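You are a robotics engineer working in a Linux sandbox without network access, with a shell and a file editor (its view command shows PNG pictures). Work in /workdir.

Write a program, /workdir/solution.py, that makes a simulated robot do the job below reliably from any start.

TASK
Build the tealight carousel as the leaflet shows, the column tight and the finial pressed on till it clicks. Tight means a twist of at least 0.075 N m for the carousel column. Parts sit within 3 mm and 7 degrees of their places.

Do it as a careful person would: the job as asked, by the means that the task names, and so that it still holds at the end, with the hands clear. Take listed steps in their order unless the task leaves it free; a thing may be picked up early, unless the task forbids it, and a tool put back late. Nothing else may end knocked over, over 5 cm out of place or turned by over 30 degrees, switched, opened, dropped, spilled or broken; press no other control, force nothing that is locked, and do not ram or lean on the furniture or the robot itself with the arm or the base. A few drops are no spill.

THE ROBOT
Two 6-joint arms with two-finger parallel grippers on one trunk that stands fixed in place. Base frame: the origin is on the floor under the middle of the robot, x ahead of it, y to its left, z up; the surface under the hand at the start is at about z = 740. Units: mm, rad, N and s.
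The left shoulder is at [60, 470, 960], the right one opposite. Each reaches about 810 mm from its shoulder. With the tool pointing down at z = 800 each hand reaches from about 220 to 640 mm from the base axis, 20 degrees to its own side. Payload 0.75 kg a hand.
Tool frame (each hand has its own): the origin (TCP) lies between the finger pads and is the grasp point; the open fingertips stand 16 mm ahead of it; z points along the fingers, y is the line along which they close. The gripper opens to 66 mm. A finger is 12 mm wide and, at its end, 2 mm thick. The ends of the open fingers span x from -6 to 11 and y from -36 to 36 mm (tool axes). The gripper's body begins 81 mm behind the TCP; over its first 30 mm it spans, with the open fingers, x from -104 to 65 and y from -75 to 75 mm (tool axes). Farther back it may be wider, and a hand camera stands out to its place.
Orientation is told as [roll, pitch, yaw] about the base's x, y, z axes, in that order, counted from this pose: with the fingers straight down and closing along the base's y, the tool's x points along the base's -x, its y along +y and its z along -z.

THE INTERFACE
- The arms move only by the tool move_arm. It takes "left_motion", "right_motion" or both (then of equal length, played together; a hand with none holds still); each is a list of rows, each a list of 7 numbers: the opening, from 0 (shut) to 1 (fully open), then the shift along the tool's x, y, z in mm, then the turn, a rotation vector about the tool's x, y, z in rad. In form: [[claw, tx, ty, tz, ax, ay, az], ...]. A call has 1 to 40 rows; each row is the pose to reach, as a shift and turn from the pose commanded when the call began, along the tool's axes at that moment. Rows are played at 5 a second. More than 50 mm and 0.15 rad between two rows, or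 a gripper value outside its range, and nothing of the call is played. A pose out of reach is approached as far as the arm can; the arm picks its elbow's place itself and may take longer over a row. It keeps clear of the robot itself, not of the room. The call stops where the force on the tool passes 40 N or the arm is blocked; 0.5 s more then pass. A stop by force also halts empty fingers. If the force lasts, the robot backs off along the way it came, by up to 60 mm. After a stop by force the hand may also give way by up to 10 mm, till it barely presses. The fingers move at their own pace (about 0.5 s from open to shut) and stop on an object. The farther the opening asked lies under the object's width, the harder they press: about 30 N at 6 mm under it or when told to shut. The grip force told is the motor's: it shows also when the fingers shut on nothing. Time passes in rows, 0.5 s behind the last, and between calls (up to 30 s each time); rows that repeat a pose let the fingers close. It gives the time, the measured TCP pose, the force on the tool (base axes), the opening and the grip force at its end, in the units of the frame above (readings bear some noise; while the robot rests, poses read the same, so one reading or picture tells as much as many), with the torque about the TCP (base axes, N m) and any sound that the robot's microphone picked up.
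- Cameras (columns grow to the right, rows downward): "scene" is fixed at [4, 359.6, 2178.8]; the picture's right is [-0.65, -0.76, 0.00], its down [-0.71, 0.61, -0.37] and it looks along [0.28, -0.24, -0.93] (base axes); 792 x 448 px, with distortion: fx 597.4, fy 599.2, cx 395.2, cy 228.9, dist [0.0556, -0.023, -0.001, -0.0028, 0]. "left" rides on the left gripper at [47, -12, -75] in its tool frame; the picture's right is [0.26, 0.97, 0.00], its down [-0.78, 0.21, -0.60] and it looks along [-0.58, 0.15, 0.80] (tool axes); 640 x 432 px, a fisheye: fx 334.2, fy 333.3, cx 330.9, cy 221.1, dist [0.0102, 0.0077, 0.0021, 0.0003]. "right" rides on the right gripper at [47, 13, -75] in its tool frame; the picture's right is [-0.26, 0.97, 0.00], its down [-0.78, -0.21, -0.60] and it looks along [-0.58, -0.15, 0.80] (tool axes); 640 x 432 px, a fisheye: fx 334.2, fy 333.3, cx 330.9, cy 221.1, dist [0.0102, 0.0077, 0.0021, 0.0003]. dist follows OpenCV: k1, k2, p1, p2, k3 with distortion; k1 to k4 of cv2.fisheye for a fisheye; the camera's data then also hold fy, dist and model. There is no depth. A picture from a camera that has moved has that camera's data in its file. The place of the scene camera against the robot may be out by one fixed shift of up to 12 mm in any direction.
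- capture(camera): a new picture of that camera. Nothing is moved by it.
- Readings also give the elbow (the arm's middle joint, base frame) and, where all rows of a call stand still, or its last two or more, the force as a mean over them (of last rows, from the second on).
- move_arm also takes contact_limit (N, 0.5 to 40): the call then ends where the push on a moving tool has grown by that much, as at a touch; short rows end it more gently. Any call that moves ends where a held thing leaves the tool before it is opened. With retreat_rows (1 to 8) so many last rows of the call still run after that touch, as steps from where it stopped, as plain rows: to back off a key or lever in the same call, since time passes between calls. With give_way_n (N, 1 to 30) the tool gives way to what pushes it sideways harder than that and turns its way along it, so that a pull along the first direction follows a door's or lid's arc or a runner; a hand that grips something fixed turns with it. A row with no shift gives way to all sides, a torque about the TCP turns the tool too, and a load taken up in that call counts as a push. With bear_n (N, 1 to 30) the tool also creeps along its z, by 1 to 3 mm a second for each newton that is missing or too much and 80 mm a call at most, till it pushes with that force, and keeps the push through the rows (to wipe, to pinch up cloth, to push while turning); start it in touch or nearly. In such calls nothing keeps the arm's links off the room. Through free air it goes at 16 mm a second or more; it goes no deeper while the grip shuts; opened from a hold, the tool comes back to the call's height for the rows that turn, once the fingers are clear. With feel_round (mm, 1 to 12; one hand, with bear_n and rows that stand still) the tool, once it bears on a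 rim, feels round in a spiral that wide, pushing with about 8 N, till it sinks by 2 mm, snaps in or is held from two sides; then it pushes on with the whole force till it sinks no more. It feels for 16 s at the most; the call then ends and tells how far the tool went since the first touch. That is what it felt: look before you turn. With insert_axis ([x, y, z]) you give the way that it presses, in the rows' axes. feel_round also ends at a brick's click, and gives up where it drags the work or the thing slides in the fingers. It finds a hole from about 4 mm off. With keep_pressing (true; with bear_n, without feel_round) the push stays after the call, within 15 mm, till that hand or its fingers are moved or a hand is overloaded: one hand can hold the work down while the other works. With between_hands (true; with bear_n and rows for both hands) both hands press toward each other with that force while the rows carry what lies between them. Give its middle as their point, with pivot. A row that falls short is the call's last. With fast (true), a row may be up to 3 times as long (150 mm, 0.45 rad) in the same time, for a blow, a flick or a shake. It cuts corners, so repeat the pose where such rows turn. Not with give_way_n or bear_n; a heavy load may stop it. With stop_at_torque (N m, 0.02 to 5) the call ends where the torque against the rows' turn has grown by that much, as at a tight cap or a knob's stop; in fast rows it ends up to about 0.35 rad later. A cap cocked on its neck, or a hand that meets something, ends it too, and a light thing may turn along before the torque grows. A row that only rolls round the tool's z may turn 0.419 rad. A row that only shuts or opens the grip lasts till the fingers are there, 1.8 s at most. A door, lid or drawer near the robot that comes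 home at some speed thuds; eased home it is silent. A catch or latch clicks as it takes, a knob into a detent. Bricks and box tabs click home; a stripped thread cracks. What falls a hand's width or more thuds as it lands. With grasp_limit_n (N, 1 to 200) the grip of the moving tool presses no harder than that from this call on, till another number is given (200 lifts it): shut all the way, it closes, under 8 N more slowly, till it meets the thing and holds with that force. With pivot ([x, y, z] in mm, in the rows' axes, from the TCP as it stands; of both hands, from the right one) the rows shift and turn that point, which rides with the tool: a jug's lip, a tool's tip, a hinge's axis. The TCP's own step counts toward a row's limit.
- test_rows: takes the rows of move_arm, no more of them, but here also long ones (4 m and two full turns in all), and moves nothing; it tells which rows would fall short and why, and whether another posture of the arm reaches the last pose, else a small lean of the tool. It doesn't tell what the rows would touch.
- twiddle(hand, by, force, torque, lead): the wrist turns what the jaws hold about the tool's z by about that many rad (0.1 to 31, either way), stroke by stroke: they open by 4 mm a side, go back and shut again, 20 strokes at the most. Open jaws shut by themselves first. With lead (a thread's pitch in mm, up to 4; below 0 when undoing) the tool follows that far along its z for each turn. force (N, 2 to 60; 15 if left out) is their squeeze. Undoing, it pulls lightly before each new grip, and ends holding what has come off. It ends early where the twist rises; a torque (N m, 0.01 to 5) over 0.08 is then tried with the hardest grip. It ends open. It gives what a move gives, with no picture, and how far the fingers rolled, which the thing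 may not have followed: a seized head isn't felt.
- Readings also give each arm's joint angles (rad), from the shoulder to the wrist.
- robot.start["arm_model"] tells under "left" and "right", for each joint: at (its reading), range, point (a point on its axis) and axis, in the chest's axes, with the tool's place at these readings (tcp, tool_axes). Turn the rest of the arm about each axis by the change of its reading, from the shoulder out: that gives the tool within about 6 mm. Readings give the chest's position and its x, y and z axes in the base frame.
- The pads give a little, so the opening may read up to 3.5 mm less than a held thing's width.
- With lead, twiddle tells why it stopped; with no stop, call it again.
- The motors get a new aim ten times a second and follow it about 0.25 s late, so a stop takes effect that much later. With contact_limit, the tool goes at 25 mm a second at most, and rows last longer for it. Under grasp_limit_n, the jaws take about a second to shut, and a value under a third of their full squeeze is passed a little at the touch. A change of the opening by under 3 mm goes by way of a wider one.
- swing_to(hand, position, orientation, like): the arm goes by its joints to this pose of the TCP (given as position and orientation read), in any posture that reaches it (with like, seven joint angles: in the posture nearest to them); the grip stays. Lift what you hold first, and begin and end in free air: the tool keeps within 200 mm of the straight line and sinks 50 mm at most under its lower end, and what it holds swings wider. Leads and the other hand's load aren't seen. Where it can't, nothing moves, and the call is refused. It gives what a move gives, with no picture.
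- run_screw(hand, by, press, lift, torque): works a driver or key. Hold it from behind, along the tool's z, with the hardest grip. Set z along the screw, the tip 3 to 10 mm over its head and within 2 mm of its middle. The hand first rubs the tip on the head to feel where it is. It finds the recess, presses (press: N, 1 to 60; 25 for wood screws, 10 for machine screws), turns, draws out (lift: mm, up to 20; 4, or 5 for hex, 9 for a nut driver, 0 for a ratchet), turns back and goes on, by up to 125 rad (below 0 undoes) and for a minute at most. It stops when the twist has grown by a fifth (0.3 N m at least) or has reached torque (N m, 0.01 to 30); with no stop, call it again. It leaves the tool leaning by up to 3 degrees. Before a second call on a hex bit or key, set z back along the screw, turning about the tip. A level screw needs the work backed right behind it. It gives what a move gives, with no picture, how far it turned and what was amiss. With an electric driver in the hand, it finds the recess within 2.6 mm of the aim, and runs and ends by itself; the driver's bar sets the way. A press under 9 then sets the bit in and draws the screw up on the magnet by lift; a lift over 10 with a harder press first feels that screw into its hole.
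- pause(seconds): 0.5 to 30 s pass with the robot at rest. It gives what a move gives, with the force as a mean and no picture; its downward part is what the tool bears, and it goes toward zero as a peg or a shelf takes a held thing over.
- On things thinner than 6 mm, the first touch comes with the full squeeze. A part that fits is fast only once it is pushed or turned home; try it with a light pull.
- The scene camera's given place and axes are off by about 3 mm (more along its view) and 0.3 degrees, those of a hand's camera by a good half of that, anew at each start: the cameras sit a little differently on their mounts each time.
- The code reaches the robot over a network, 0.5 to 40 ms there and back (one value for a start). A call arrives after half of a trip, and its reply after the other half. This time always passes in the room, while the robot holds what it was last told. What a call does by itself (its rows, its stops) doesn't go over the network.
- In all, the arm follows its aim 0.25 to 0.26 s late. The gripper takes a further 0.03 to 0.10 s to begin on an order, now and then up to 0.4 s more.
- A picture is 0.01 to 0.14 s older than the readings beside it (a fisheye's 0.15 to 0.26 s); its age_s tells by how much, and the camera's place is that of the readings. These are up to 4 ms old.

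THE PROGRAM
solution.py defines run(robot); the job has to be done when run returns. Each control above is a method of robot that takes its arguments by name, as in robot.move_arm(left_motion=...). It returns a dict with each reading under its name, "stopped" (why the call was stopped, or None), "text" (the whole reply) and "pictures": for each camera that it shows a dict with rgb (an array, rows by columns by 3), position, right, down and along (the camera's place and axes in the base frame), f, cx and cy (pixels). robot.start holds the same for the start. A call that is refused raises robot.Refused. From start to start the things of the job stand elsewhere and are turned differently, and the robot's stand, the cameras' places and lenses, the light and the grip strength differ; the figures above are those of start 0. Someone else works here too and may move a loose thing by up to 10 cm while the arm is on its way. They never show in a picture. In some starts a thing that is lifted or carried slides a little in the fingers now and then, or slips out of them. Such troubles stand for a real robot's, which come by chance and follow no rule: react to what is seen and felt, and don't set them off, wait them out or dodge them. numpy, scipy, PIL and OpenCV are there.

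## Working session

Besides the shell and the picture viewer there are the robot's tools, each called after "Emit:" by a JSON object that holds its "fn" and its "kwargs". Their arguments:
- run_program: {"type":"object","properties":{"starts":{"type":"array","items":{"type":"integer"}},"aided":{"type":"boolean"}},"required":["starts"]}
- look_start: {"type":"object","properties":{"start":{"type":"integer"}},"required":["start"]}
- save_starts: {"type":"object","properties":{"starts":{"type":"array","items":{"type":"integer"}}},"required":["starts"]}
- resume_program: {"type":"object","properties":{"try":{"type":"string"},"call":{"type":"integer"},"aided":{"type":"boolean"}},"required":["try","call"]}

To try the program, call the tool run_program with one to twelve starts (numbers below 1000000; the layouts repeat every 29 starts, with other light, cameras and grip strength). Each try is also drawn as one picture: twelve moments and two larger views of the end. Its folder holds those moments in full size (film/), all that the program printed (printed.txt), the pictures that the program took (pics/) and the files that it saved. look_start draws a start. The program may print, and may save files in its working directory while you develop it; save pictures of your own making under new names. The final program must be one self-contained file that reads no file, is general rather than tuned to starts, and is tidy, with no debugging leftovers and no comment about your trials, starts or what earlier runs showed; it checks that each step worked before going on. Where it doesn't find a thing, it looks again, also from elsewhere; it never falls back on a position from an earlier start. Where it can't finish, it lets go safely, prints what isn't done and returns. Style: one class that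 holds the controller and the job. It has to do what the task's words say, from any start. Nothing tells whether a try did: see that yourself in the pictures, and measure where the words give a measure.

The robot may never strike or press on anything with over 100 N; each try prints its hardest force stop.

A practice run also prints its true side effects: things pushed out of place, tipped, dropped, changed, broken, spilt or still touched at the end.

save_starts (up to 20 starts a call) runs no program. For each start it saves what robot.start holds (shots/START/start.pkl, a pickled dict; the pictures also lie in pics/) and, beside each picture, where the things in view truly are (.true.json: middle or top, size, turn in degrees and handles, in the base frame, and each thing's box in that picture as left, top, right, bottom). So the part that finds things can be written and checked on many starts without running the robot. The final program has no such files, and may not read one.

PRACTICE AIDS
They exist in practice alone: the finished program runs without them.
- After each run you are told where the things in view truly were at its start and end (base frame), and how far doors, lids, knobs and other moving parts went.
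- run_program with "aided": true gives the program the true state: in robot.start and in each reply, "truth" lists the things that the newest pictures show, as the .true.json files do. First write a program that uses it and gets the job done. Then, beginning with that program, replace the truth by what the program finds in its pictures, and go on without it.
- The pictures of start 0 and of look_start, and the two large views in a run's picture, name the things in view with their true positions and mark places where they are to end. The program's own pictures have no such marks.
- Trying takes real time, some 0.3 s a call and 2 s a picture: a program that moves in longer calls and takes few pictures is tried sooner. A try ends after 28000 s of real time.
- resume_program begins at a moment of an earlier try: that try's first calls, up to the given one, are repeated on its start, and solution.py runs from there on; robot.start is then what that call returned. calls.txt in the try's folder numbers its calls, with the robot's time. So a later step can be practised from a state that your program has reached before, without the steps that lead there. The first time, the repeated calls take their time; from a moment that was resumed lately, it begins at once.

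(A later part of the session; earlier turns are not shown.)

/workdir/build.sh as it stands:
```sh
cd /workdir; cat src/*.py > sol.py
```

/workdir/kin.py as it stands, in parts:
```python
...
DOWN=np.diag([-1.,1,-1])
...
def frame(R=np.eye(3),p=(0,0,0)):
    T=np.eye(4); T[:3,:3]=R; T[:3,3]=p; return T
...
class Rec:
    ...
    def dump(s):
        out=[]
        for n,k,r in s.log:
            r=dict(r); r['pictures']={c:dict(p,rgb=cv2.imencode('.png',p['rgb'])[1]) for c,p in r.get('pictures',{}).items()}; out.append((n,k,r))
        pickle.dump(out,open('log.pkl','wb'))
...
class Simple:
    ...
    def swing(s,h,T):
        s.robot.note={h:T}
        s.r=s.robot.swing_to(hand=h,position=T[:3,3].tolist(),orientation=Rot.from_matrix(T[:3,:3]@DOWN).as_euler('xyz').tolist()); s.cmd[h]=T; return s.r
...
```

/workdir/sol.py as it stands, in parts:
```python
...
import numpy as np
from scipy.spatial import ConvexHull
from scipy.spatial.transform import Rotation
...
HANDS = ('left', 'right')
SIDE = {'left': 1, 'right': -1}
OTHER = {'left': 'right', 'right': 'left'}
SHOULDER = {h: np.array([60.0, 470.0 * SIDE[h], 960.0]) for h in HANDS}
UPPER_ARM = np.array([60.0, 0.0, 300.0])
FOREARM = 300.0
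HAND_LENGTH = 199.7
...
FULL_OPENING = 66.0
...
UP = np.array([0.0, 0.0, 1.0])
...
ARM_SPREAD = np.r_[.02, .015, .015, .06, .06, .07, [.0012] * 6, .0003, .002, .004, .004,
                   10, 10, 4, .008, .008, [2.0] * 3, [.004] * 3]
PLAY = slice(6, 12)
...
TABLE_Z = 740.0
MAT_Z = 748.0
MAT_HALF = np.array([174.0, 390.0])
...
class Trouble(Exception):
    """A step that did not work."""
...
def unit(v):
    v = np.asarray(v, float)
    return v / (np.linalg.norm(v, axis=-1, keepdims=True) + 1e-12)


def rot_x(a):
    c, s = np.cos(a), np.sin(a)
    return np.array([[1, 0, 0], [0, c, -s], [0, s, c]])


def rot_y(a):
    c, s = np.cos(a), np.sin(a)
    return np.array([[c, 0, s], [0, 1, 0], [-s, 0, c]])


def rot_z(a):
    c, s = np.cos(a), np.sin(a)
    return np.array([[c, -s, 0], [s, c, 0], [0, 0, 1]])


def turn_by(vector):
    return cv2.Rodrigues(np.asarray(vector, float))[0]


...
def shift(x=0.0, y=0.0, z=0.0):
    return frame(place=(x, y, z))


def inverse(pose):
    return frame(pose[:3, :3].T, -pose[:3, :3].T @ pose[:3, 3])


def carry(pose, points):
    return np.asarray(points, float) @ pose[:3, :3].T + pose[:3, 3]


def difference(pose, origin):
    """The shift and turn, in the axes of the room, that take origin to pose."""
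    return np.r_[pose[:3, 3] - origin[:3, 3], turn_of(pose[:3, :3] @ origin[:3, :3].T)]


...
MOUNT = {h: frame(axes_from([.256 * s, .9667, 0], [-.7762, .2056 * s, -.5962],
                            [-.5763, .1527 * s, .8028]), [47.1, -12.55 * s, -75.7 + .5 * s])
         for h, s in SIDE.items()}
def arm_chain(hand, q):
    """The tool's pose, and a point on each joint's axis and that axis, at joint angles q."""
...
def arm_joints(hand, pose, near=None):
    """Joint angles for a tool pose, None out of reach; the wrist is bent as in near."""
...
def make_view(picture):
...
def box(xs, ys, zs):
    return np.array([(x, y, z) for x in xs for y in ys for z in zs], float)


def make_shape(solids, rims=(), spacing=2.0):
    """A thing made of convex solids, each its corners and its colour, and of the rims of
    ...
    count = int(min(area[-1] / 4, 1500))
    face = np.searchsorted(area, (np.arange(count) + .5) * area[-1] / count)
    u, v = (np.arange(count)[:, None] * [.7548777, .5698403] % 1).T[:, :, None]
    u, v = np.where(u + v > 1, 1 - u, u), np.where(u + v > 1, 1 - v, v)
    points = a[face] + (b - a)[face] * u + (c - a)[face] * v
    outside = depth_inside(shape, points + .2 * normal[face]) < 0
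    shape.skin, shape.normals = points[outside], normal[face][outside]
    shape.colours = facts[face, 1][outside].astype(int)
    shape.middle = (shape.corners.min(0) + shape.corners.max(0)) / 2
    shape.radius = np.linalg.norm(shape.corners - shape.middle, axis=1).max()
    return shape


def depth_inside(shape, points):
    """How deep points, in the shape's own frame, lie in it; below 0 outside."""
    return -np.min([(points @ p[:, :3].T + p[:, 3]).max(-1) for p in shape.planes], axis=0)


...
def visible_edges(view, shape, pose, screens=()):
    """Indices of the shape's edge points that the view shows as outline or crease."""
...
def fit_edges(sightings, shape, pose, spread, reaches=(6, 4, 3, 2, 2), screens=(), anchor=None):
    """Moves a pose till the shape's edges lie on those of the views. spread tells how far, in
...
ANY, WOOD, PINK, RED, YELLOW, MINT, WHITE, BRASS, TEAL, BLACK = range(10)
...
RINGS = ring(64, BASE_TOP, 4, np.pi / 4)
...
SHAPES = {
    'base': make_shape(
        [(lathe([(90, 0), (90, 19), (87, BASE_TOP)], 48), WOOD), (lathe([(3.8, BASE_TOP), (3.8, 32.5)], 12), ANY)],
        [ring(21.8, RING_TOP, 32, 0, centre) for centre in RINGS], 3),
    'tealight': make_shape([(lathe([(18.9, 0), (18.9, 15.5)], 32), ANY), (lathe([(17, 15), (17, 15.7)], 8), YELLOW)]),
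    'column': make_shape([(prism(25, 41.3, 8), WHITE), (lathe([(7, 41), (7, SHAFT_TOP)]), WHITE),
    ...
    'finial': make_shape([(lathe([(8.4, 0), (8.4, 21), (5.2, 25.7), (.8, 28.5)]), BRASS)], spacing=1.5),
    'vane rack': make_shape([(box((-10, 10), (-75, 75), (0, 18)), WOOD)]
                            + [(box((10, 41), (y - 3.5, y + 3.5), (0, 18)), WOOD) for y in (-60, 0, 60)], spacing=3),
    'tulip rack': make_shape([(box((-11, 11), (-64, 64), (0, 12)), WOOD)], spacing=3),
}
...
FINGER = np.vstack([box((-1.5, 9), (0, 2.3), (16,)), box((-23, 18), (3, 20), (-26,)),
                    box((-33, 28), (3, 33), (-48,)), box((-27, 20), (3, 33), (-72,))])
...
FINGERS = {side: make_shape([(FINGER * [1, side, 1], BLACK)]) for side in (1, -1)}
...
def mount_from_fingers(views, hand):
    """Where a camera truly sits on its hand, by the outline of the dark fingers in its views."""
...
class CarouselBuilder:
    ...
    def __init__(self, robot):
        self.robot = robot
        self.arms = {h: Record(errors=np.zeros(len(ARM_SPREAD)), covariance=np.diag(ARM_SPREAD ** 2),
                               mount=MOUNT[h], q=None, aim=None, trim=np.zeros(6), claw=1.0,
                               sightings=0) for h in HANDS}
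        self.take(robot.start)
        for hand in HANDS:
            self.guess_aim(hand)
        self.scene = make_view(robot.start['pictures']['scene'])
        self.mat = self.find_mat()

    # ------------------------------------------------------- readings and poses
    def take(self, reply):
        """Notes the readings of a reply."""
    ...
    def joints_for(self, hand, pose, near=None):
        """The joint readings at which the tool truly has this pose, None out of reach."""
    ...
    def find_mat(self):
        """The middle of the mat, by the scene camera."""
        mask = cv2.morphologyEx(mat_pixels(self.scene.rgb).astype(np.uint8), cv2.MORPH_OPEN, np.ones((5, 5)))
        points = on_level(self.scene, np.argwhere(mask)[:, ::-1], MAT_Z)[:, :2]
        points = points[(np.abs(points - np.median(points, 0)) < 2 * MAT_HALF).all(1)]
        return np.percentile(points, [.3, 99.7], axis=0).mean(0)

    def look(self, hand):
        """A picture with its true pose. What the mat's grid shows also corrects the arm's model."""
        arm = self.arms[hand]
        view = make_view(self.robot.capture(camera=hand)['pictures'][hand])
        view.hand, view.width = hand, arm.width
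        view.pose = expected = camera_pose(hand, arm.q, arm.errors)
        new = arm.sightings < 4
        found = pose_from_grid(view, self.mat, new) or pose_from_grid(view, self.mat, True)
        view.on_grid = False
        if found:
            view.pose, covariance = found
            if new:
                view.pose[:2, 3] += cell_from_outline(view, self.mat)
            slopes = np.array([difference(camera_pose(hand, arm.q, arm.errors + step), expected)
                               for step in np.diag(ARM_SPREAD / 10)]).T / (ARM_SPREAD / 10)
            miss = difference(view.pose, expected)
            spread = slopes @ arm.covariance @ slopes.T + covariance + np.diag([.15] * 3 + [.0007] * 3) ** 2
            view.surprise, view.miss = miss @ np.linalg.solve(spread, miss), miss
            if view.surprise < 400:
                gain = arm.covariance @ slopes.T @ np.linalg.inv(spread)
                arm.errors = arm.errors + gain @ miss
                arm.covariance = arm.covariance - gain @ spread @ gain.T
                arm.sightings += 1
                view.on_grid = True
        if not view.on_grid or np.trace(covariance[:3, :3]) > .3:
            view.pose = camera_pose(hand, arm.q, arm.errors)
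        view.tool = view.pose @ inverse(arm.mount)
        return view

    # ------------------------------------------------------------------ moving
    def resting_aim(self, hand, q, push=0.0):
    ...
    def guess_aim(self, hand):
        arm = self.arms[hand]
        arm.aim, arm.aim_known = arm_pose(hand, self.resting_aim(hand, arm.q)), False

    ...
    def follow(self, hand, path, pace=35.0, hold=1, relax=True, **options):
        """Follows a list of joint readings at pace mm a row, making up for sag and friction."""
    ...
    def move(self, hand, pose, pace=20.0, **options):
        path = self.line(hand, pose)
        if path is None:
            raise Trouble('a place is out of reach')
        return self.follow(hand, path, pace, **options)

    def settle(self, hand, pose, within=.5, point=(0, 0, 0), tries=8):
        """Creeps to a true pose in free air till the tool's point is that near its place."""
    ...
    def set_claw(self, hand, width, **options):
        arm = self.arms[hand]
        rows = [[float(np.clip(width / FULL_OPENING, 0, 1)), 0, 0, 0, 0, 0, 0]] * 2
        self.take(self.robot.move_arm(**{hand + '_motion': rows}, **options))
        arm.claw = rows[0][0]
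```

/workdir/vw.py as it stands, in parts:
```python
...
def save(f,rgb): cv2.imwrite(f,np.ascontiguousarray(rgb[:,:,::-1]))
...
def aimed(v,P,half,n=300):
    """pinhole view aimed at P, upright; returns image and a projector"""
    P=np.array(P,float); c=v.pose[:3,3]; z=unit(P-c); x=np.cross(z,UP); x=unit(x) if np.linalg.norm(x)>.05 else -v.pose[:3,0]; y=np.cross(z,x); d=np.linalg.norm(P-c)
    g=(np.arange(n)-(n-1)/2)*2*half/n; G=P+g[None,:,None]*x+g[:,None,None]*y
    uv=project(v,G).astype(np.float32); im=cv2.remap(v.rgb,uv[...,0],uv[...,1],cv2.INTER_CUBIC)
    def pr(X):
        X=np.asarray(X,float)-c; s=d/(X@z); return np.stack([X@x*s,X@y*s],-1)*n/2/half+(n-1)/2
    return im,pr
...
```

```bash
cd /workdir && cat > src/b4_reach.py <<'E'


# ------------------------------------------------------------- grasps and room
TIP = np.array([3.9, 0.0, 16.0])
HAND_BODY = {h: make_shape([
    (box((-32, 20), (-79, 79), (-102, -71)), BLACK),
    (np.vstack([box((34, 67), (-12.5 * s - 16, -12.5 * s + 16), (-98, -64)),
                box((15,), (-10, 10), (-125, -105))]), BLACK),
    (np.vstack([box((-104, -60), (-33, 33), (-83,)), box((-128, -40), (-33, 33), (-110, -147))]), BLACK),
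    (box((-48, 26), (-40, 40), (-235, -100)), BLACK)], spacing=8) for h, s in SIDE.items()}
ARM_RADIUS = 45.0


def turns(count):
    return np.array([frame(rot_z(2 * np.pi * k / count)) for k in range(count)])


def hand_parts(hand, tool, width):
    """The shapes of a hand, each with its pose."""
    return ([(FINGERS[side], tool @ shift(y=side * width / 2)) for side in (1, -1)]
            + [(HAND_BODY[hand], tool)])


def finger_room(points, width):
    """How far points, in the tool's frame, keep from the fingers at this opening."""
    folded = np.c_[points[:, 0], np.abs(points[:, 1]) - width / 2, points[:, 2]]
    return -depth_inside(FINGERS[1], folded).max(initial=-99)


def hand_room(hand, tool, width, points):
    """How far the hand keeps from points of the room; its body has to keep 5 mm more."""
    local = carry(inverse(tool), points)
    local = local[(np.abs(local - [-30, 0, -110]) < [130, 110, 160]).all(1)]
    return min(finger_room(local[local[:, 2] > -80], width),
               -depth_inside(HAND_BODY[hand], local[local[:, 2] < -30]).max(initial=-99) - 5)


def pinches(kind, centre, closing, depth, width, downward=(0, 0, -1), tip=TIP, fitting=0.0, cost=0.0):
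    """The grasps that close along one axis of a part, from all round that axis, with the
    fingertips reaching depth past centre. Those within the angle fitting of downward can
    put the part in its place."""
    shape, found = SHAPES[kind], []
    for lean in np.radians(np.arange(-180, 180, 12)):
        y = unit(closing)
        z = turn_by(y * lean) @ unit(downward)
        rotation = np.c_[np.cross(y, z), y, z]
        pose = frame(rotation, centre + z * depth - rotation @ tip)
        local = carry(inverse(pose), shape.skin)
        if finger_room(local, width) > -.6 and depth_inside(HAND_BODY['left'], local).max() < -8:
            found.append(Record(pose=pose, width=width, lean=lean, fits=abs(lean) < fitting, cost=cost))
    return found


X, Y = np.eye(3)[:2]
BLADE_NORMAL = rot_x(.49) @ UP
# For each kind: its grasps, and the turns about its axis that give further ones.
GRASPS = {
    'base': (pinches('base', (0, 0, 30), Y, 4, 7.6, fitting=1.0), turns(24)),
    'tealight': (pinches('tealight', (0, 0, 12), Y, 4, 37.8, fitting=.9), turns(24)),
    'column': (pinches('column', (0, 0, 72), Y, 14, 14, tip=TIP * [0, 0, 1], fitting=.01)
               + pinches('column', (0, 0, 50), Y, 5, 14, cost=.5), turns(24)),
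    'deck': (pinches('deck', (0, 0, 21), Y, 5, 24.8, fitting=.9), turns(24)),
    'tulip': (pinches('tulip', (0, 0, 21), Y, 5, 15, fitting=.9), turns(24)),
    'hub': (pinches('hub', (0, 0, 13), X, 6, 53.9, fitting=.9), turns(6)),
    'finial': (pinches('finial', (0, 0, 18), Y, 3.5, 16.8, fitting=.9), turns(24)),
    'vane': (pinches('vane', (14, 0, 8), -Y, 4.5, 6.7, fitting=.7)
             + pinches('vane', (14, 0, 8), Y, 4.5, 6.7, cost=.5)
             + [grasp for side in (1, -1) for grasp in (
                 pinches('vane', (24, 0, 6.4), side * UP, 3, 12.8, Y)
                 + pinches('vane', (0, 0, -7), side * X, 3, 6.8, Y, cost=1.5)
                 + pinches('vane', (64, 0, 7), side * BLADE_NORMAL, 0, 1.4, X, cost=2))], turns(1)),
}


def postures(hand, poses):
    """Joint angles for many tool poses at once, and how awkward each is; inf out of reach."""
    wrist = poses[:, :3, 3] - poses[:, :3, 2] * HAND_LENGTH - SHOULDER[hand]
    upper, crank = np.linalg.norm(UPPER_ARM), np.arctan2(UPPER_ARM[0], UPPER_ARM[2])
    cosine = ((wrist * wrist).sum(1) - upper ** 2 - FOREARM ** 2) / (2 * upper * FOREARM)
    bend = np.arccos(np.clip(cosine, -1, 1))
    waist = np.arctan2(wrist[:, 1], wrist[:, 0])
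    lift = (np.arctan2(np.hypot(wrist[:, 0], wrist[:, 1]), wrist[:, 2]) - crank
            - np.arctan2(FOREARM * np.sin(bend), upper + FOREARM * np.cos(bend)))
    m = Rotation.from_euler('ZY', np.c_[waist, lift + bend + crank]).inv().as_matrix() @ poses[:, :3, :3]
    q = np.c_[waist, lift, bend + crank, np.arctan2(m[:, 1, 2], m[:, 0, 2]),
              np.arccos(np.clip(m[:, 2, 2], -1, 1)), np.arctan2(m[:, 2, 1], -m[:, 2, 0])]
    slack = np.minimum(q - EASY_LOW, EASY_HIGH - q)
    awkward = 3 * np.exp(-np.maximum(slack, 0) / .15).sum(1) + .05 * q[:, 5] ** 2 + .15 * q[:, 3] ** 2
    return q, np.where(slack.min(1) > 0, awkward, np.inf)


EASY_LOW = np.array([-1.9, -1.4, .5, -2.4, .3, -2.8])
EASY_HIGH = np.array([1.9, 1.17, 2.8, 2.4, 2.1, 2.8])
E
sh build.sh; cat > t1.py <<'E'
import time; t=time.time()
from vw import *
print(time.time()-t)
for k,(G,T) in GRASPS.items():
    print(k,len(G),len(SHAPES[k].skin),len(SHAPES[k].points),[(int(g.width),int(round(np.degrees(g.lean)))) for g in G if g.fits or k not in('vane','tealight','hub','tulip','finial','column')])
from collections import Counter
print(Counter((g.width,g.cost) for g in GRASPS['vane'][0]))
print([g.pose for g in GRASPS['vane'][0] if g.fits and abs(g.lean)<.01])
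E
python3 t1.py
```

```text
1.8818306922912598
base 10 1498 1112 [(7, -48), (7, -36), (7, -24), (7, -12), (7, 0), (7, 12), (7, 24), (7, 36), (7, 48), (7, 60)]
tealight 30 1018 504 [(37, -48), (37, -36), (37, -24), (37, -12), (37, 0), (37, 12), (37, 24), (37, 36), (37, 48)]
column 35 1428 1088 [(14, 0)]
deck 12 1400 604 [(24, -72), (24, -60), (24, -48), (24, -36), (24, -24), (24, -12), (24, 0), (24, 12), (24, 24), (24, 36), (24, 48), (24, 60)]
tulip 30 426 660 [(15, -48), (15, -36), (15, -24), (15, -12), (15, 0), (15, 12), (15, 24), (15, 36), (15, 48)]
hub 30 1500 364 [(53, -48), (53, -36), (53, -24), (53, -12), (53, 0), (53, 12), (53, 24), (53, 36), (53, 48)]
finial 30 416 600 [(16, -48), (16, -36), (16, -24), (16, -12), (16, 0), (16, 12), (16, 24), (16, 36), (16, 48)]
vane 141 1420 376 [(6, -36), (6, -24), (6, -12), (6, 0), (6, 12), (6, 24), (6, 36)]
Counter({(1.4, 2): 44, (6.8, 1.5): 30, (12.8, 0.0): 27, (6.7, 0.0): 20, (6.7, 0.5): 20})
[array([[ 1. , -0. ,  0. , 10.1],
       [-0. , -1. ,  0. ,  0. ],
       [ 0. , -0. , -1. , 19.5],
       [ 0. ,  0. ,  0. ,  1. ]])]
```

```bash
cd /workdir && python3 - <<'E'
s=open('src/b4_reach.py').read()
s=s.replace("""pinches('vane', (14, 0, 8), -Y, 4.5, 6.7, fitting=.7)
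             + pinches('vane', (14, 0, 8), Y, 4.5, 6.7, cost=.5)""","""pinches('vane', (14, 0, 8), Y, 4.5, 6.7, fitting=.7)
             + pinches('vane', (14, 0, 8), -Y, 4.5, 6.7, cost=.5)""")
open('src/b4_reach.py','w').write(s)
s=open('src/a_head.py').read()
s=s.replace("from scipy.spatial import ConvexHull","from scipy.spatial import ConvexHull, cKDTree")
s=s.replace("[2.0] * 3, [.004] * 3]","[1.0] * 3, [.004] * 3]")
open('src/a_head.py','w').write(s)
s=open('src/c_ctrl.py').read()
s=s.replace("""                               sightings=0) for h in HANDS}
        self.take(robot.start)
        for hand in HANDS:
            self.guess_aim(hand)
""","""                               sightings=0, load=None, grip=None) for h in HANDS}
        self.take(robot.start)
        for hand, arm in self.arms.items():
            view = make_view(robot.start['pictures'][hand])
            view.width = arm.width
            arm.mount = mount_from_fingers([view], hand)
            arm.errors[21:24] = (arm.mount - MOUNT[hand])[:3, 3]
            self.guess_aim(hand)
""")
s=s.replace("""        self.mat = self.find_mat()
""","""        self.mat = self.find_mat()
        self.things = []
""")
s=s.replace("""        view.tool = view.pose @ inverse(arm.mount)
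""","""        view.tool = view.pose @ inverse(arm.mount)
        view.screens = hand_parts(hand, view.tool, arm.width)[:2]
        view.screens += hand_parts(OTHER[hand], self.tool(OTHER[hand]), self.arms[OTHER[hand]].width)
""")
open('src/c_ctrl.py','w').write(s)
E
cat > src/d_plan.py <<'E'

    # ------------------------------------------------------------ keeping clear
    def ground(self, points):
        """The height of the mat or the table under points."""
        return np.where((np.abs(points[..., :2] - self.mat) < MAT_HALF + 2).all(-1), MAT_Z, TABLE_Z)

    def pose_of(self, thing):
        return thing.pose if thing.hand is None else self.tool(thing.hand) @ self.arms[thing.hand].grip

    def obstacles(self, hand, without=()):
        """Points on all that this hand has to keep clear of, the other arm too."""
        other = OTHER[hand]
        tool, joints, _ = arm_chain(other, self.arms[other].q)
        parts = hand_parts(other, self.tool(other), self.arms[other].width)
        parts += [(SHAPES[t.kind], self.pose_of(t)) for t in self.things
                  if t.hand != hand and not any(t is skipped for skipped in without)]
        forearm = np.linspace(joints[2], joints[4], 20)[:, None] + ARM_RADIUS * np.r_[np.eye(3), -np.eye(3)]
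        return np.vstack([carry(pose, shape.hull) for shape, pose in parts]
                         + [forearm.reshape(-1, 3), LEAFLET + [*self.mat, 0]])

    def room(self, hand, tool, width, points):
        """How far a hand at this pose keeps from points and from the ground."""
        fingers, body = (carry(tool, corners) for corners in (
            np.vstack([(FINGER + [0, width / 2, 0]) * [1, side, 1] for side in (1, -1)]), HAND_BODY[hand].corners))
        return min(hand_room(hand, tool, width, points), 2 * (fingers[:, 2] - self.ground(fingers)).min(),
                   body[:, 2].min() - MAT_Z - 5)

    def way_to(self, hand, goal):
        """Joint readings that lead to goal over what is in the way, as low as is safe."""
        arm, points = self.arms[hand], self.obstacles(hand)
        tree = cKDTree(points)
        width = max(arm.width, arm.claw * FULL_OPENING * (arm.load is None))
        load = carry(arm.grip, SHAPES[arm.load.kind].hull[::6]) if arm.load else np.zeros((0, 3))

        def room_at(q):
            tool, joints = self.tool(hand, q), arm_chain(hand, q)[1]
            carried = carry(tool, load)
            return tool[:3, 3], min(
                self.room(hand, tool, width, points), carried[:, 2].min(initial=1e4) - MAT_Z,
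                tree.query(carried, distance_upper_bound=40)[0].min(initial=40),
                tree.query(np.linspace(joints[2], joints[4], 12), distance_upper_bound=90)[0].min() - ARM_RADIUS)

        ends, best = [room_at(arm.q), room_at(goal)], (-np.inf, None)
        lifts = (0, .06, .12, .2, .3, .45)
        for first, last in sorted(((a, b) for a in lifts for b in lifts), key=lambda ab: sum(ab) + max(ab)):
            corners = [arm.q, arm.q - first * SHOULDER_STEP, goal - last * SHOULDER_STEP, goal]
            samples = np.vstack([np.linspace(a, b, int(np.abs((b - a) * [25, 25, 20, 10, 10, 6]).max()) + 2)[1:]
                                 for a, b in zip(corners, corners[1:])])
            spare = np.inf
            for q in samples[np.argsort(np.arange(len(samples)) % 4, kind='stable')]:
                place, room = room_at(q)
                spare = min(spare, room - min(22, *(free - 2 + .2 * np.linalg.norm(place - end) for end, free in ends)))
                if spare < min(best[0], 0):
                    break
            if spare >= 0:
                return corners[1:]
            best = max(best, (spare, corners[1:]), key=lambda option: option[0])
        if best[0] < -15:
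            raise Trouble('the way is blocked')
        return best[1]

    def travel(self, hand, pose):
        """Goes to a true pose over what is in the way."""
        goal = self.joints_for(hand, pose)
        if goal is None:
            raise Trouble('a place is out of reach')
        if not self.follow(hand, self.way_to(hand, goal)):
            raise Trouble('the arm was stopped on its way')

    def park(self, hand):
        pose = frame(DOWN, [280, 450 * SIDE[hand], 980])
        if np.linalg.norm(difference(pose, self.tool(hand))[:3]) > 40:
            self.travel(hand, pose)

    # ---------------------------------------------------------- choosing grasps
    def reach_costs(self, hand, tools, ways):
        """Joint angles for true tool poses, and how awkward they are there and ways further."""
        arm = self.arms[hand]
        zeros = arm.errors[:6]
        tools = shift(*-arm.errors[16:19]) @ tools
        q, costs = postures(hand, tools, zeros)
        for way in ways:
            moved = tools.copy()
            moved[:, :3, 3] += way
            further, cost = postures(hand, moved, zeros)
            costs = np.where(np.abs(further - q).max(1) < 1, np.maximum(costs, .5 * cost), np.inf)
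        return q, costs

    def picks(self, thing, hand):
        """The grasps by which a hand can reach a thing where it lies, each with its cost so far."""
        grasps, spins = GRASPS[thing.kind]
        tools = (thing.pose @ spins[None] @ np.array([g.pose for g in grasps])[:, None]).reshape(-1, 4, 4)
        costs = self.reach_costs(hand, tools, [-APPROACH * tools[:, :3, 2], 30 * UP])[1]
        costs = np.where(tools[:, 2, 2] < -.45, costs + 2 * (1 + tools[:, 2, 2]), np.inf)
        return [Record(hand=hand, grasp=grasps[i // len(spins)], held_at=inverse(thing.pose) @ tools[i],
                       cost=costs[i] + grasps[i // len(spins)].cost) for i in np.flatnonzero(costs < np.inf)]

    def opening_for(self, hand, tool, width, points):
        """The best opening with which to come at a grasp, and the cost of how tight that is."""
        options = []
        for gap in (7, 4.5, 2.5):
            opening = min(width + 2 * gap, FULL_OPENING)
            room = min(self.room(hand, tool @ shift(z=-back), opening, points) + back / 20 for back in (0, 18, 40))
            room = min(room, self.room(hand, tool, width, points))
            options.append((tightness(room) + tightness(gap) / 2, opening))
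            if room > gap:
                break
        return min(options)

    def best_setting(self, hand, grip, width, goals, entry, points):
        """Of the poses goals, the one in which a hand can best set down what it holds by
        grip, coming down from entry mm above; with its cost."""
        tools = goals @ inverse(grip)
        costs = self.reach_costs(hand, tools, [(entry + 15) * UP, -25 * tools[:, :3, 2]])[1]
        costs += 2 * (1 + tools[:, 2, 2])
        best = (np.inf, None)
        for i in np.argsort(costs)[:40]:
            if costs[i] >= best[0]:
                break
            room = min(self.room(hand, tools[i], width + 6, points),
                       self.room(hand, tools[i] @ shift(z=-20), width + 6, points),
                       self.room(hand, shift(z=entry) @ tools[i], width, points))
            if costs[i] + tightness(room) < best[0]:
                best = (costs[i] + tightness(room), goals[i])
        return best

    def best_pick(self, thing, onward, hands=HANDS):
        """The cheapest grasp of a thing, where onward tells what a hand and grasp cost later."""
        best, options, points = None, [], {}
        for hand in hands:
            points[hand] = near(self.obstacles(hand, [thing]), thing.pose, 330)
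            later = {}
            for pick in self.picks(thing, hand):
                if id(pick.grasp) not in later:
                    later[id(pick.grasp)] = onward(hand, pick.grasp)
                pick.cost += later[id(pick.grasp)]
                options.append(pick)
        for pick in sorted(options, key=lambda option: option.cost):
            if pick.cost >= (best.cost if best else np.inf):
                break
            tight, pick.opening = self.opening_for(pick.hand, thing.pose @ pick.held_at, pick.grasp.width,
                                                   points[pick.hand])
            pick.cost += tight
            if pick.cost < (best.cost if best else np.inf):
                best = pick
        return best
E
python3 - <<'E'
s=open('/workdir/src/b4_reach.py').read()
s=s.replace('''def postures(hand, poses):
    """Joint angles for many tool poses at once, and how awkward each is; inf out of reach."""''','''def near(points, pose, radius):
    return points[np.linalg.norm(points - pose[:3, 3], axis=1) < radius]


def tightness(room):
    """The cost of passing something with only that much room."""
    return 10 * np.exp(-room / 2.2) + np.exp(-room / 8) if room > .3 else np.inf


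def postures(hand, poses, zeros):
    """Joint readings for many tool poses at once, given the errors of the joints' zeros, and
    how awkward each posture is; inf out of reach."""''')
s=s.replace("np.arctan2(m[:, 2, 1], -m[:, 2, 0])]\n","np.arctan2(m[:, 2, 1], -m[:, 2, 0])] - zeros\n")
s=s.replace("ARM_RADIUS = 45.0\n","""ARM_RADIUS = 45.0
APPROACH = 45.0
SHOULDER_STEP = np.eye(6)[1]
LEAFLET = np.array([(200 + .5 * z, y, TABLE_Z + z) for y in range(-320, 160, 12) for z in range(0, 265, 12)])
""")
open('/workdir/src/b4_reach.py','w').write(s)
s=open('/workdir/src/b1_shapes.py').read()
s=s.replace("    shape.middle =","    shape.hull = np.vstack([shape.points[shape.sharp], shape.skin[::2]])\n    shape.middle =")
open('/workdir/src/b1_shapes.py','w').write(s)
E
cat > exp.py <<'E'
import sys; sys.path.insert(0,'/workdir')
from sol import *
from kin import Rec,dump_views
import vw,time
np.set_printoptions(precision=2,suppress=True,linewidth=170)
FLAT=np.array([3,3,.01,1e-4,1e-4,.1])
NAMES={'beeswax tealight':'tealight','carousel base':'base','green deck':'deck','wooden tulip':'tulip','vane hub':'hub','card vane':'vane'}
class Exp(CarouselBuilder):
    n=0
    def say(s,*a): print('%.0f'%s.reply['time_s'],*a)
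    def shot(s,v,tag,*pairs,P=None,half=45):
        im,pr=vw.aimed(v,carry(v.tool,[8,0,22]) if P is None else P,half,400)
        for k,(sh,p) in enumerate(pairs):
            for u in pr(carry(p,sh.points[visible_edges(v,sh,p,[q for q in pairs if q[0] is not sh])])): cv2.circle(im,(int(u[0]*16),int(u[1]*16)),12,[(0,0,255),(255,0,0),(0,255,0)][k%3],-1,cv2.LINE_AA,4)
        cv2.putText(im,'%d %s'%(s.n,tag),(3,14),0,.5,(255,255,0)); vw.save('o%03d.png'%s.n,im); s.n+=1
    def add(s,kind,pose): t=Record(kind=kind,pose=pose,hand=None); s.things.append(t); return t
    def boot(s):
        for h in HANDS:
            s.swing(h,arm_joints(h,frame(DOWN,[300,400*SIDE[h],1000])))
        for h in HANDS:
            for x,y,z,yaw in ((460,180,950,-.6),(480,270,940,-1.6),(340,200,940,.6)):
                s.follow(h,[arm_joints(h,frame(rot_z(yaw*SIDE[h])@DOWN@rot_y(.2),[x,y*SIDE[h],z]))]); s.look(h)
            s.park(h)
        for k,x,y in (('vane rack',-90,255),('vane rack',-90,-255),('tulip rack',115,-290)): s.add(k,shift(*(s.mat+[x,y]),MAT_Z))
    def screens(s,t): return [(SHAPES[o.kind],s.pose_of(o)) for o in s.things if o is not t]
    def refit(s,t,v,spread=FLAT,reaches=(8,5,3,2,2)):
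        T,a,n=fit_edges([v],SHAPES[t.kind],t.pose,spread,reaches,s.screens(t)); s.say('refit',t.kind,difference(T,t.pose)*[1,1,1,57,57,57],'%.2f'%a,n,v.on_grid); t.pose=T
    def regrip(s,h,v,spread=(1,.4,1,.015,.025,.015),reaches=(6,4,3,2,2)):
        a=s.arms[h]; T0=v.tool@a.grip; T,ag,n=fit_edges([v],SHAPES[a.load.kind],T0,np.array(spread),reaches); g=inverse(v.tool)@T
        s.say('grip',difference(g,a.grip)*[1,1,1,57,57,57],'%.2f'%ag,n,'w',a.width); a.grip=g
    def grab(s,t,p,spread=FLAT,lift=30):
        h=p.hand; a=s.arms[h]; s.park(OTHER[h]); s.say('pick',t.kind,h,'lean',np.degrees(p.grasp.lean).round(),'cost %.1f'%p.cost,p.opening)
        a.claw=1.; s.travel(h,t.pose@p.held_at@shift(z=-APPROACH)); v=s.look(h); T0=t.pose; s.refit(t,v,spread); s.shot(v,'pre',(SHAPES[t.kind],t.pose),P=carry(t.pose,SHAPES[t.kind].middle))
        s.set_claw(h,p.opening); G=t.pose@p.held_at
        s.move(h,G@shift(z=-14),15); s.say(' above',s.settle(h,G@shift(z=-14),1.,TIP,3),difference(G@shift(z=-14),s.tool(h))[:3])
        s.move(h,G,6); s.say(' at',difference(G,s.tool(h))[:3],s.settle(h,G,.8,TIP,4),difference(G,s.tool(h))[:3])
        s.set_claw(h,0); s.say(' shut',a.width,s.reply[h+'_grasp_force'],difference(G,s.tool(h))[:3])
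        a.load=t; t.hand=h; a.grip=inverse(s.tool(h))@t.pose; a.grip[1,3]-=carry(a.grip,carry(p.held_at,TIP))[1]
        if lift:
            s.move(h,shift(z=lift)@s.tool(h),8); v=s.look(h); s.regrip(h,v); s.shot(v,'held',(SHAPES[t.kind],v.tool@a.grip))
    def drop(s,h,extra=10,back=30):
        a=s.arms[h]; t=a.load; t.pose=s.pose_of(t); s.follow(h,[a.q],relax=False,hold=0); s.set_claw(h,min(66,a.width+extra)); t.hand=None; a.load=None
        s.move(h,s.tool(h)@shift(z=-back),8)
    def insert(s,h,host,goals,entry,push=3,first=12):
        a=s.arms[h]; t=a.load; pts=near(s.obstacles(h),goals[0],400)
        c,goal=s.best_setting(h,a.grip,a.width,goals,entry,pts); rel=inverse(host.pose)@goal; s.say('setting cost',c)
        tool=lambda up:shift(z=up)@host.pose@rel@inverse(a.grip)
        s.travel(h,tool(max(first,entry+12)+10)); 
        for up in (max(first,entry+12),entry+2.5,entry+2.5):
            s.move(h,tool(up),8); ok=s.settle(h,tool(up),.5 if up<entry+3 else 2,a.grip[:3,3],5); v=s.look(h); s.regrip(h,v); s.refit(host,v); s.shot(v,'hover',(SHAPES[t.kind],v.tool@a.grip),(SHAPES[host.kind],host.pose))
            s.say(' hover',ok,difference(v.tool@a.grip,host.pose@rel)*[1,1,1,57,57,57],difference(s.pose_of(t),host.pose@rel)[:3])
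        for up in list(np.arange(entry-2,0,-8))+[-push]:
            s.move(h,tool(up),3); s.say(' down %.0f'%up,difference(s.pose_of(t),host.pose@rel)*[1,1,1,57,57,57],a.force,s.reply['stopped'],s.reply.get('sound'))
        v=s.look(h); s.shot(v,'in',(SHAPES[t.kind],v.tool@a.grip),(SHAPES[host.kind],host.pose))
    def put(s,t,host,goals,entry,spread=FLAT,**k):
        pts={h:near(s.obstacles(h,[t]),goals[0],400) for h in HANDS}; t0=time.time()
        p=s.best_pick(t,lambda h,g:s.best_setting(h,inverse(g.pose),g.width,goals,entry,pts[h])[0] if g.fits else np.inf); s.say('planned in %.1f'%(time.time()-t0))
        s.grab(t,p,spread); s.insert(p.hand,host,goals,entry,**k); return p.hand
    def check(s,h,t,spread=(2,2,2,.05,.05,.1)):
        v=s.look(h); s.refit(t,v,np.array(spread)); s.shot(v,'after',(SHAPES[t.kind],t.pose),P=carry(t.pose,SHAPES[t.kind].middle))
    def seed0(s):
        d=np.array([*(s.mat-[454,0]),0])
        P=lambda x,y,yaw=0,z=748:frame(rot_z(np.radians(yaw)),np.array([x,y,z])+d)
        s.base=s.add('base',P(509.5,-18.9,175)); s.tea=[s.add('tealight',P(*p)) for p in ((293.4,33),(282.4,170),(322.5,-121.7),(315.4,-302))]
        s.deck=s.add('deck',P(293.6,264.2,-4)); s.tul=[s.add('tulip',P(*p)) for p in ((527.4,-213),(299.4,-246),(312.6,-191.8))]
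        s.hub=s.add('hub',P(564.3,-159.8,-90)); s.col=s.add('column',P(569.4,150.2,22.6)); s.fin=s.add('finial',P(415.4,312.1))
        s.v0=s.add('vane',P(364.4,255.2,0,766)); s.v88=s.add('vane',frame(turn_by(np.radians([-75.83,64.99,-82.73])),np.array([457.24,-134.4,752.46])+d)@shift(.9,0,0))
E
cat > solution.py <<'E'
import sys; sys.path.insert(0,'/workdir')
from exp import *
def run(robot):
    robot=Rec(robot); s=Exp(robot)
    try:
        s.boot(); s.seed0(); b=s.base
        p=s.best_pick(b,lambda h,g:0,['right']); h=p.hand; s.grab(b,p,lift=0); print(s.reply['text'])
        goal=shift(-95,-15,0)@s.tool(h); s.move(h,goal,6); s.say('dragged',difference(goal,s.tool(h))*[1,1,1,57,57,57],s.arms[h].force,s.arms[h].width)
        s.drop(h,back=50); b.pose=frame(rot_z(np.arctan2(b.pose[1,0],b.pose[0,0])),[*b.pose[:2,3],748]); s.set_claw(h,66); v=s.look(h); s.refit(b,v,FLAT*[3,3,1,1,1,3],(20,14,8,5,3,2)); s.shot(v,'base',(SHAPES['base'],b.pose),P=b.pose[:3,3],half=90)
        for t,k in ((s.tea[0],0),(s.tea[2],2)):
            h=s.put(t,b,b.pose@shift(*RINGS[k])@turns(24),5); s.drop(h); s.check(h,t)
        # column to a near spot, then again from straight above
        t=s.col; spot=shift(470,170,748)@turns(24)
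        pts=s.obstacles('left',[t]); p=s.best_pick(t,lambda h,g:s.best_setting(h,inverse(g.pose),g.width,spot,5,pts)[0],['left']); h='left'; a=s.arms[h]
        s.grab(t,p); goal=s.best_setting(h,a.grip,14,spot,5,pts)[1]; s.travel(h,shift(z=25)@goal@inverse(a.grip)); s.move(h,shift(z=-2)@goal@inverse(a.grip),4); s.say('set',difference(s.pose_of(t),goal)*[1,1,1,57,57,57])
        s.drop(h,back=70); t.pose=frame(rot_z(np.arctan2(t.pose[1,0],t.pose[0,0])),[*t.pose[:2,3],748]); s.check(h,t,FLAT)
    finally: robot.dump(); pickle_state(s)
def pickle_state(s):
    import pickle; pickle.dump({k:v for k,v in vars(s).items() if k not in('robot','scene','reply')},open('state.pkl','wb'))
E
sh build.sh; python3 -c "import exp"
```

```text
(no output)
```

Emit:
{"fn": "run_program", "kwargs": {"starts": [0]}}

```text
start 0: the program ran to its end; ended at 180 s after 126 calls; force stops 0; side effects: none; picture: runs/009_start0/film.png
truly, at the start (base frame, mm): beeswax tealight middle [293.0, 33.0, 756.0], turned 152.0 degrees; beeswax tealight middle [282.0, 170.0, 756.0], turned 135.0 degrees; beeswax tealight middle [322.0, -122.0, 756.0], turned -161.0 degrees; beeswax tealight middle [315.0, -302.0, 756.0], turned -165.0 degrees; carousel base middle [509.0, -19.0, 764.0], turned 175.0 degrees; green deck middle [293.0, 264.0, 761.0], turned -4.0 degrees; wooden tulip middle [527.0, -213.0, 767.0], turned -109.0 degrees; wooden tulip middle [299.0, -246.0, 767.0], turned 76.0 degrees; wooden tulip middle [312.0, -192.0, 767.0], turned -148.0 degrees; vane hub middle [564.0, -160.0, 758.0], turned -90.0 degrees; card vane middle [370.0, 420.0, 747.0], turned 138.0 degrees; card vane middle [405.0, 255.0, 769.0], turned 0.0 degrees; card vane middle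 [542.0, 413.0, 754.0], turned -13.0 degrees; card vane middle [456.0, -175.0, 762.0], turned -95.0 degrees; card vane middle [645.0, -360.0, 758.0], turned -86.0 degrees; card vane middle [517.0, -369.0, 752.0], turned -67.0 degrees
truly, at the end (base frame, mm): beeswax tealight middle [371.0, -76.0, 778.0], turned 160.0 degrees; beeswax tealight middle [282.0, 170.0, 756.0], turned 135.0 degrees; beeswax tealight middle [470.0, 4.0, 778.0], turned -123.0 degrees; beeswax tealight middle [315.0, -302.0, 756.0], turned -165.0 degrees; carousel base middle [420.0, -37.0, 764.0], turned 174.0 degrees; green deck middle [293.0, 264.0, 761.0], turned -4.0 degrees; wooden tulip middle [527.0, -213.0, 767.0], turned -109.0 degrees; wooden tulip middle [299.0, -246.0, 767.0], turned 76.0 degrees; wooden tulip middle [312.0, -192.0, 767.0], turned -148.0 degrees; vane hub middle [564.0, -160.0, 758.0], turned -90.0 degrees; card vane middle [404.0, 255.0, 769.0], turned 0.0 degrees; card vane middle [542.0, 413.0, 754.0], turned -13.0 degrees; card vane middle [456.0, -175.0, 762.0], turned -95.0 degrees; card vane middle [645.0, -360.0, 758.0], turned -86.0 degrees; card vane middle [517.0, -369.0, 752.0], turned -67.0 degrees; carousel column middle [474.0, 156.0, 808.0], turned -160.0 degrees
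 -0.84 -0.06] 0.65 140 w 36.3
73 setting cost 5.202978273340225
77 grip [-0.15  0.02  0.27  0.18 -0.22 -0.02] 0.58 140 w 36.3
77 refit base [ 0.27  0.06 -0.   -0.   -0.    0.14] 0.82 187 True
77  hover True [ 0.43 -0.15 14.99 -0.22 -0.19 -0.32] [ 0.43 -0.16 15.01]
83 grip [-0.03 -0.02  0.04 -0.21 -0.22 -0.03] 0.59 140 w 36.3
83 refit base [ 0.11  0.05 -0.   -0.   -0.   -0.29] 0.81 177 True
83  hover True [0.53 0.02 7.13 0.25 0.02 0.25] [ 0.43 -0.05  7.13]
90 grip [-0.05  0.01  0.04 -0.04 -0.2  -0.03] 0.59 140 w 36.3
90 refit base [-0.05 -0.   -0.   -0.   -0.   -0.04] 0.84 188 True
90  hover False [ 2.48  2.37  9.35  0.62 -0.54  0.06] [2.38 2.24 9.5 ]
92  down 3 [ 0.47 -0.01  3.54  0.21 -0.24  0.06] [-1.1 -1.3 -1.2] None None
94  down -3 [ 1.5   2.38  0.62  0.53 -0.18 -0.05] [1.9 2.6 2.6] None None
97 refit tealight [-0.3  -0.65  0.13 -0.23  0.15  0.98] 0.47 138 True
97 planned in 1.9
97 pick tealight right lean -12.0 cost 7.5 51.8
103 refit tealight [ 1.03 -0.03  0.   -0.   -0.    1.42] 0.62 166 True
109  above True [-0.59  0.56 -0.11]
115  at [ 1.23 -0.78 -0.13] False [-1.24  1.19 -0.16]
116  shut 36.2 30.1 [-0.74  0.7  -0.24]
118 grip [-0.61 -0.1  -0.92  0.36 -1.27 -0.1 ] 0.67 142 w 36.2
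118 setting cost 9.175764327853472
125 grip [ 0.18 -0.04  0.12  0.2  -0.02 -0.07] 0.64 142 w 36.2
125 refit base [-0.2   0.03  0.    0.    0.   -0.23] 0.84 100 True
125  hover True [-0.17  0.32 16.56 -0.16 -0.31  0.25] [-0.18  0.29 16.57]
132 grip [ 0.11 -0.04 -0.15 -0.08  0.05 -0.02] 0.62 142 w 36.2
132 refit base [-0.09 -0.05  0.    0.    0.    0.12] 0.80 97 True
132  hover False [-1.14 -1.4   5.3  -0.33  0.34  0.02] [-1.08 -1.32  5.3 ]
140 grip [-0.1   0.01  0.14  0.05 -0.06 -0.05] 0.65 142 w 36.2
140 refit base [ 0.    0.04  0.    0.    0.   -0.05] 0.84 97 True
140  hover False [ 0.86 -0.76  8.63 -0.22 -0.27  0.04] [ 0.89 -0.79  8.66]
141  down 3 [ 0.53  1.56  2.95  0.23 -0.16 -0.08] [ 6.2  6.4 -1.4] None None
143  down -3 [ 0.21  1.03  0.85  0.22 -0.15 -0.07] [ 0.1 -0.3 -0.4] None None
147 refit tealight [-1.37 -1.2   2.26 -1.74  1.74  2.22] 0.45 166 True
153 pick column left lean -24.0 cost 1.7 28
157 refit column [-0.02 -0.14 -0.    0.   -0.   -0.16] 0.89 199 True
163  above False [1.18 0.06 0.82]
166  at [-0.13 -0.78  0.31] True [-0.23  0.2  -0.71]
167  shut 12.5 29.8 [-0.43 -0.1  -0.71]
169 grip [-0.53 -0.17 -0.12  0.31 -0.05 -0.  ] 0.78 135 w 12.5
175 set [-0.5  -1.36 -0.11  0.06  0.28 -0.22]
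180 refit column [ 0.01  0.85 -0.   -0.   -0.   -1.08] 0.86 199 True
```

```bash
cd /workdir && head -32 runs/009_start0/printed.txt; cat > om.py <<'E'
import sys,glob,cv2,numpy as np
fs=sorted(glob.glob(sys.argv[1]+'/o[0-9]*.png')); a=int(sys.argv[2]) if len(sys.argv)>2 else 0; b=int(sys.argv[3]) if len(sys.argv)>3 else a+20
ims=[cv2.resize(cv2.imread(f),(360,360),interpolation=cv2.INTER_AREA) for f in fs[a:b]]; c=5
while len(ims)%c: ims.append(0*ims[0])
cv2.imwrite('/workdir/v/a.png',np.vstack([np.hstack(ims[i:i+c]) for i in range(0,len(ims),c)])); print(len(fs))
E
python3 om.py runs/009_start0
```

```text
34 pick base right lean -24.0 cost 1.4 21.6
39 refit base [-0.29  0.02  0.   -0.   -0.   -0.04] 0.77 227 True
43  above True [ 0.21  0.06 -0.87]
44  at [-0.34 -0.4   0.77] True [-0.34 -0.4   0.77]
46  shut 7.1 29.9 [-0.33 -0.3   0.78]
time_s: 45.6
left_position: [283.7, 436.7, 980.1]
left_orientation: [0.007, 0.007, -0.019]
left_contact_force: [0.3, -0.7, -0.1]
left_mean force: [1.32, -0.7, -0.04]
left_wrist_torque: [0.04, 0.01, 0.04]
left_gripper_width: 66.1
left_grasp_force: 0.0
left_joint angles: [0.154, -0.398, 0.0, 2.238, -0.005, 1.311, 0.134]
left_elbow: [0.2, 479.9, 1257.5]
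right_position: [508.3, -21.5, 790.6]
right_orientation: [0.025, -0.412, 0.672]
right_contact_force: [2.8, 2.3, 0.7]
right_mean force: [2.83, 3.09, -0.35]
right_wrist_torque: [0.02, -0.07, -0.03]
right_gripper_width: 7.1
right_grasp_force: 29.9
right_joint angles: [0.794, 0.939, 0.0, 1.025, -0.035, 0.766, 0.134]
right_elbow: [255.1, -274.1, 1091.2]
right joints allow a turn about the tool's z of: [2.793, -3.142]
chest position: [0.1, 0.1, 959.9]
chest axes: [[1.0, 0.0, 0.0], [0.0, 1.0, 0.0], [0.0, 0.0, 1.0]]
50 dragged [-5.39  3.11 -0.19 -0.03  0.29  0.41] [3.8 2.  1.4] 7.1
55 refit base [ 0.37  0.3   0.   -0.   -0.   -0.42] 0.80 232 True
55 planned in 2.3
55 pick tealight right lean 0.0 cost 4.8 51.8
60 refit tealight [ 0.58  0.64  0.   -0.   -0.    0.98] 0.56 162 True
19
```

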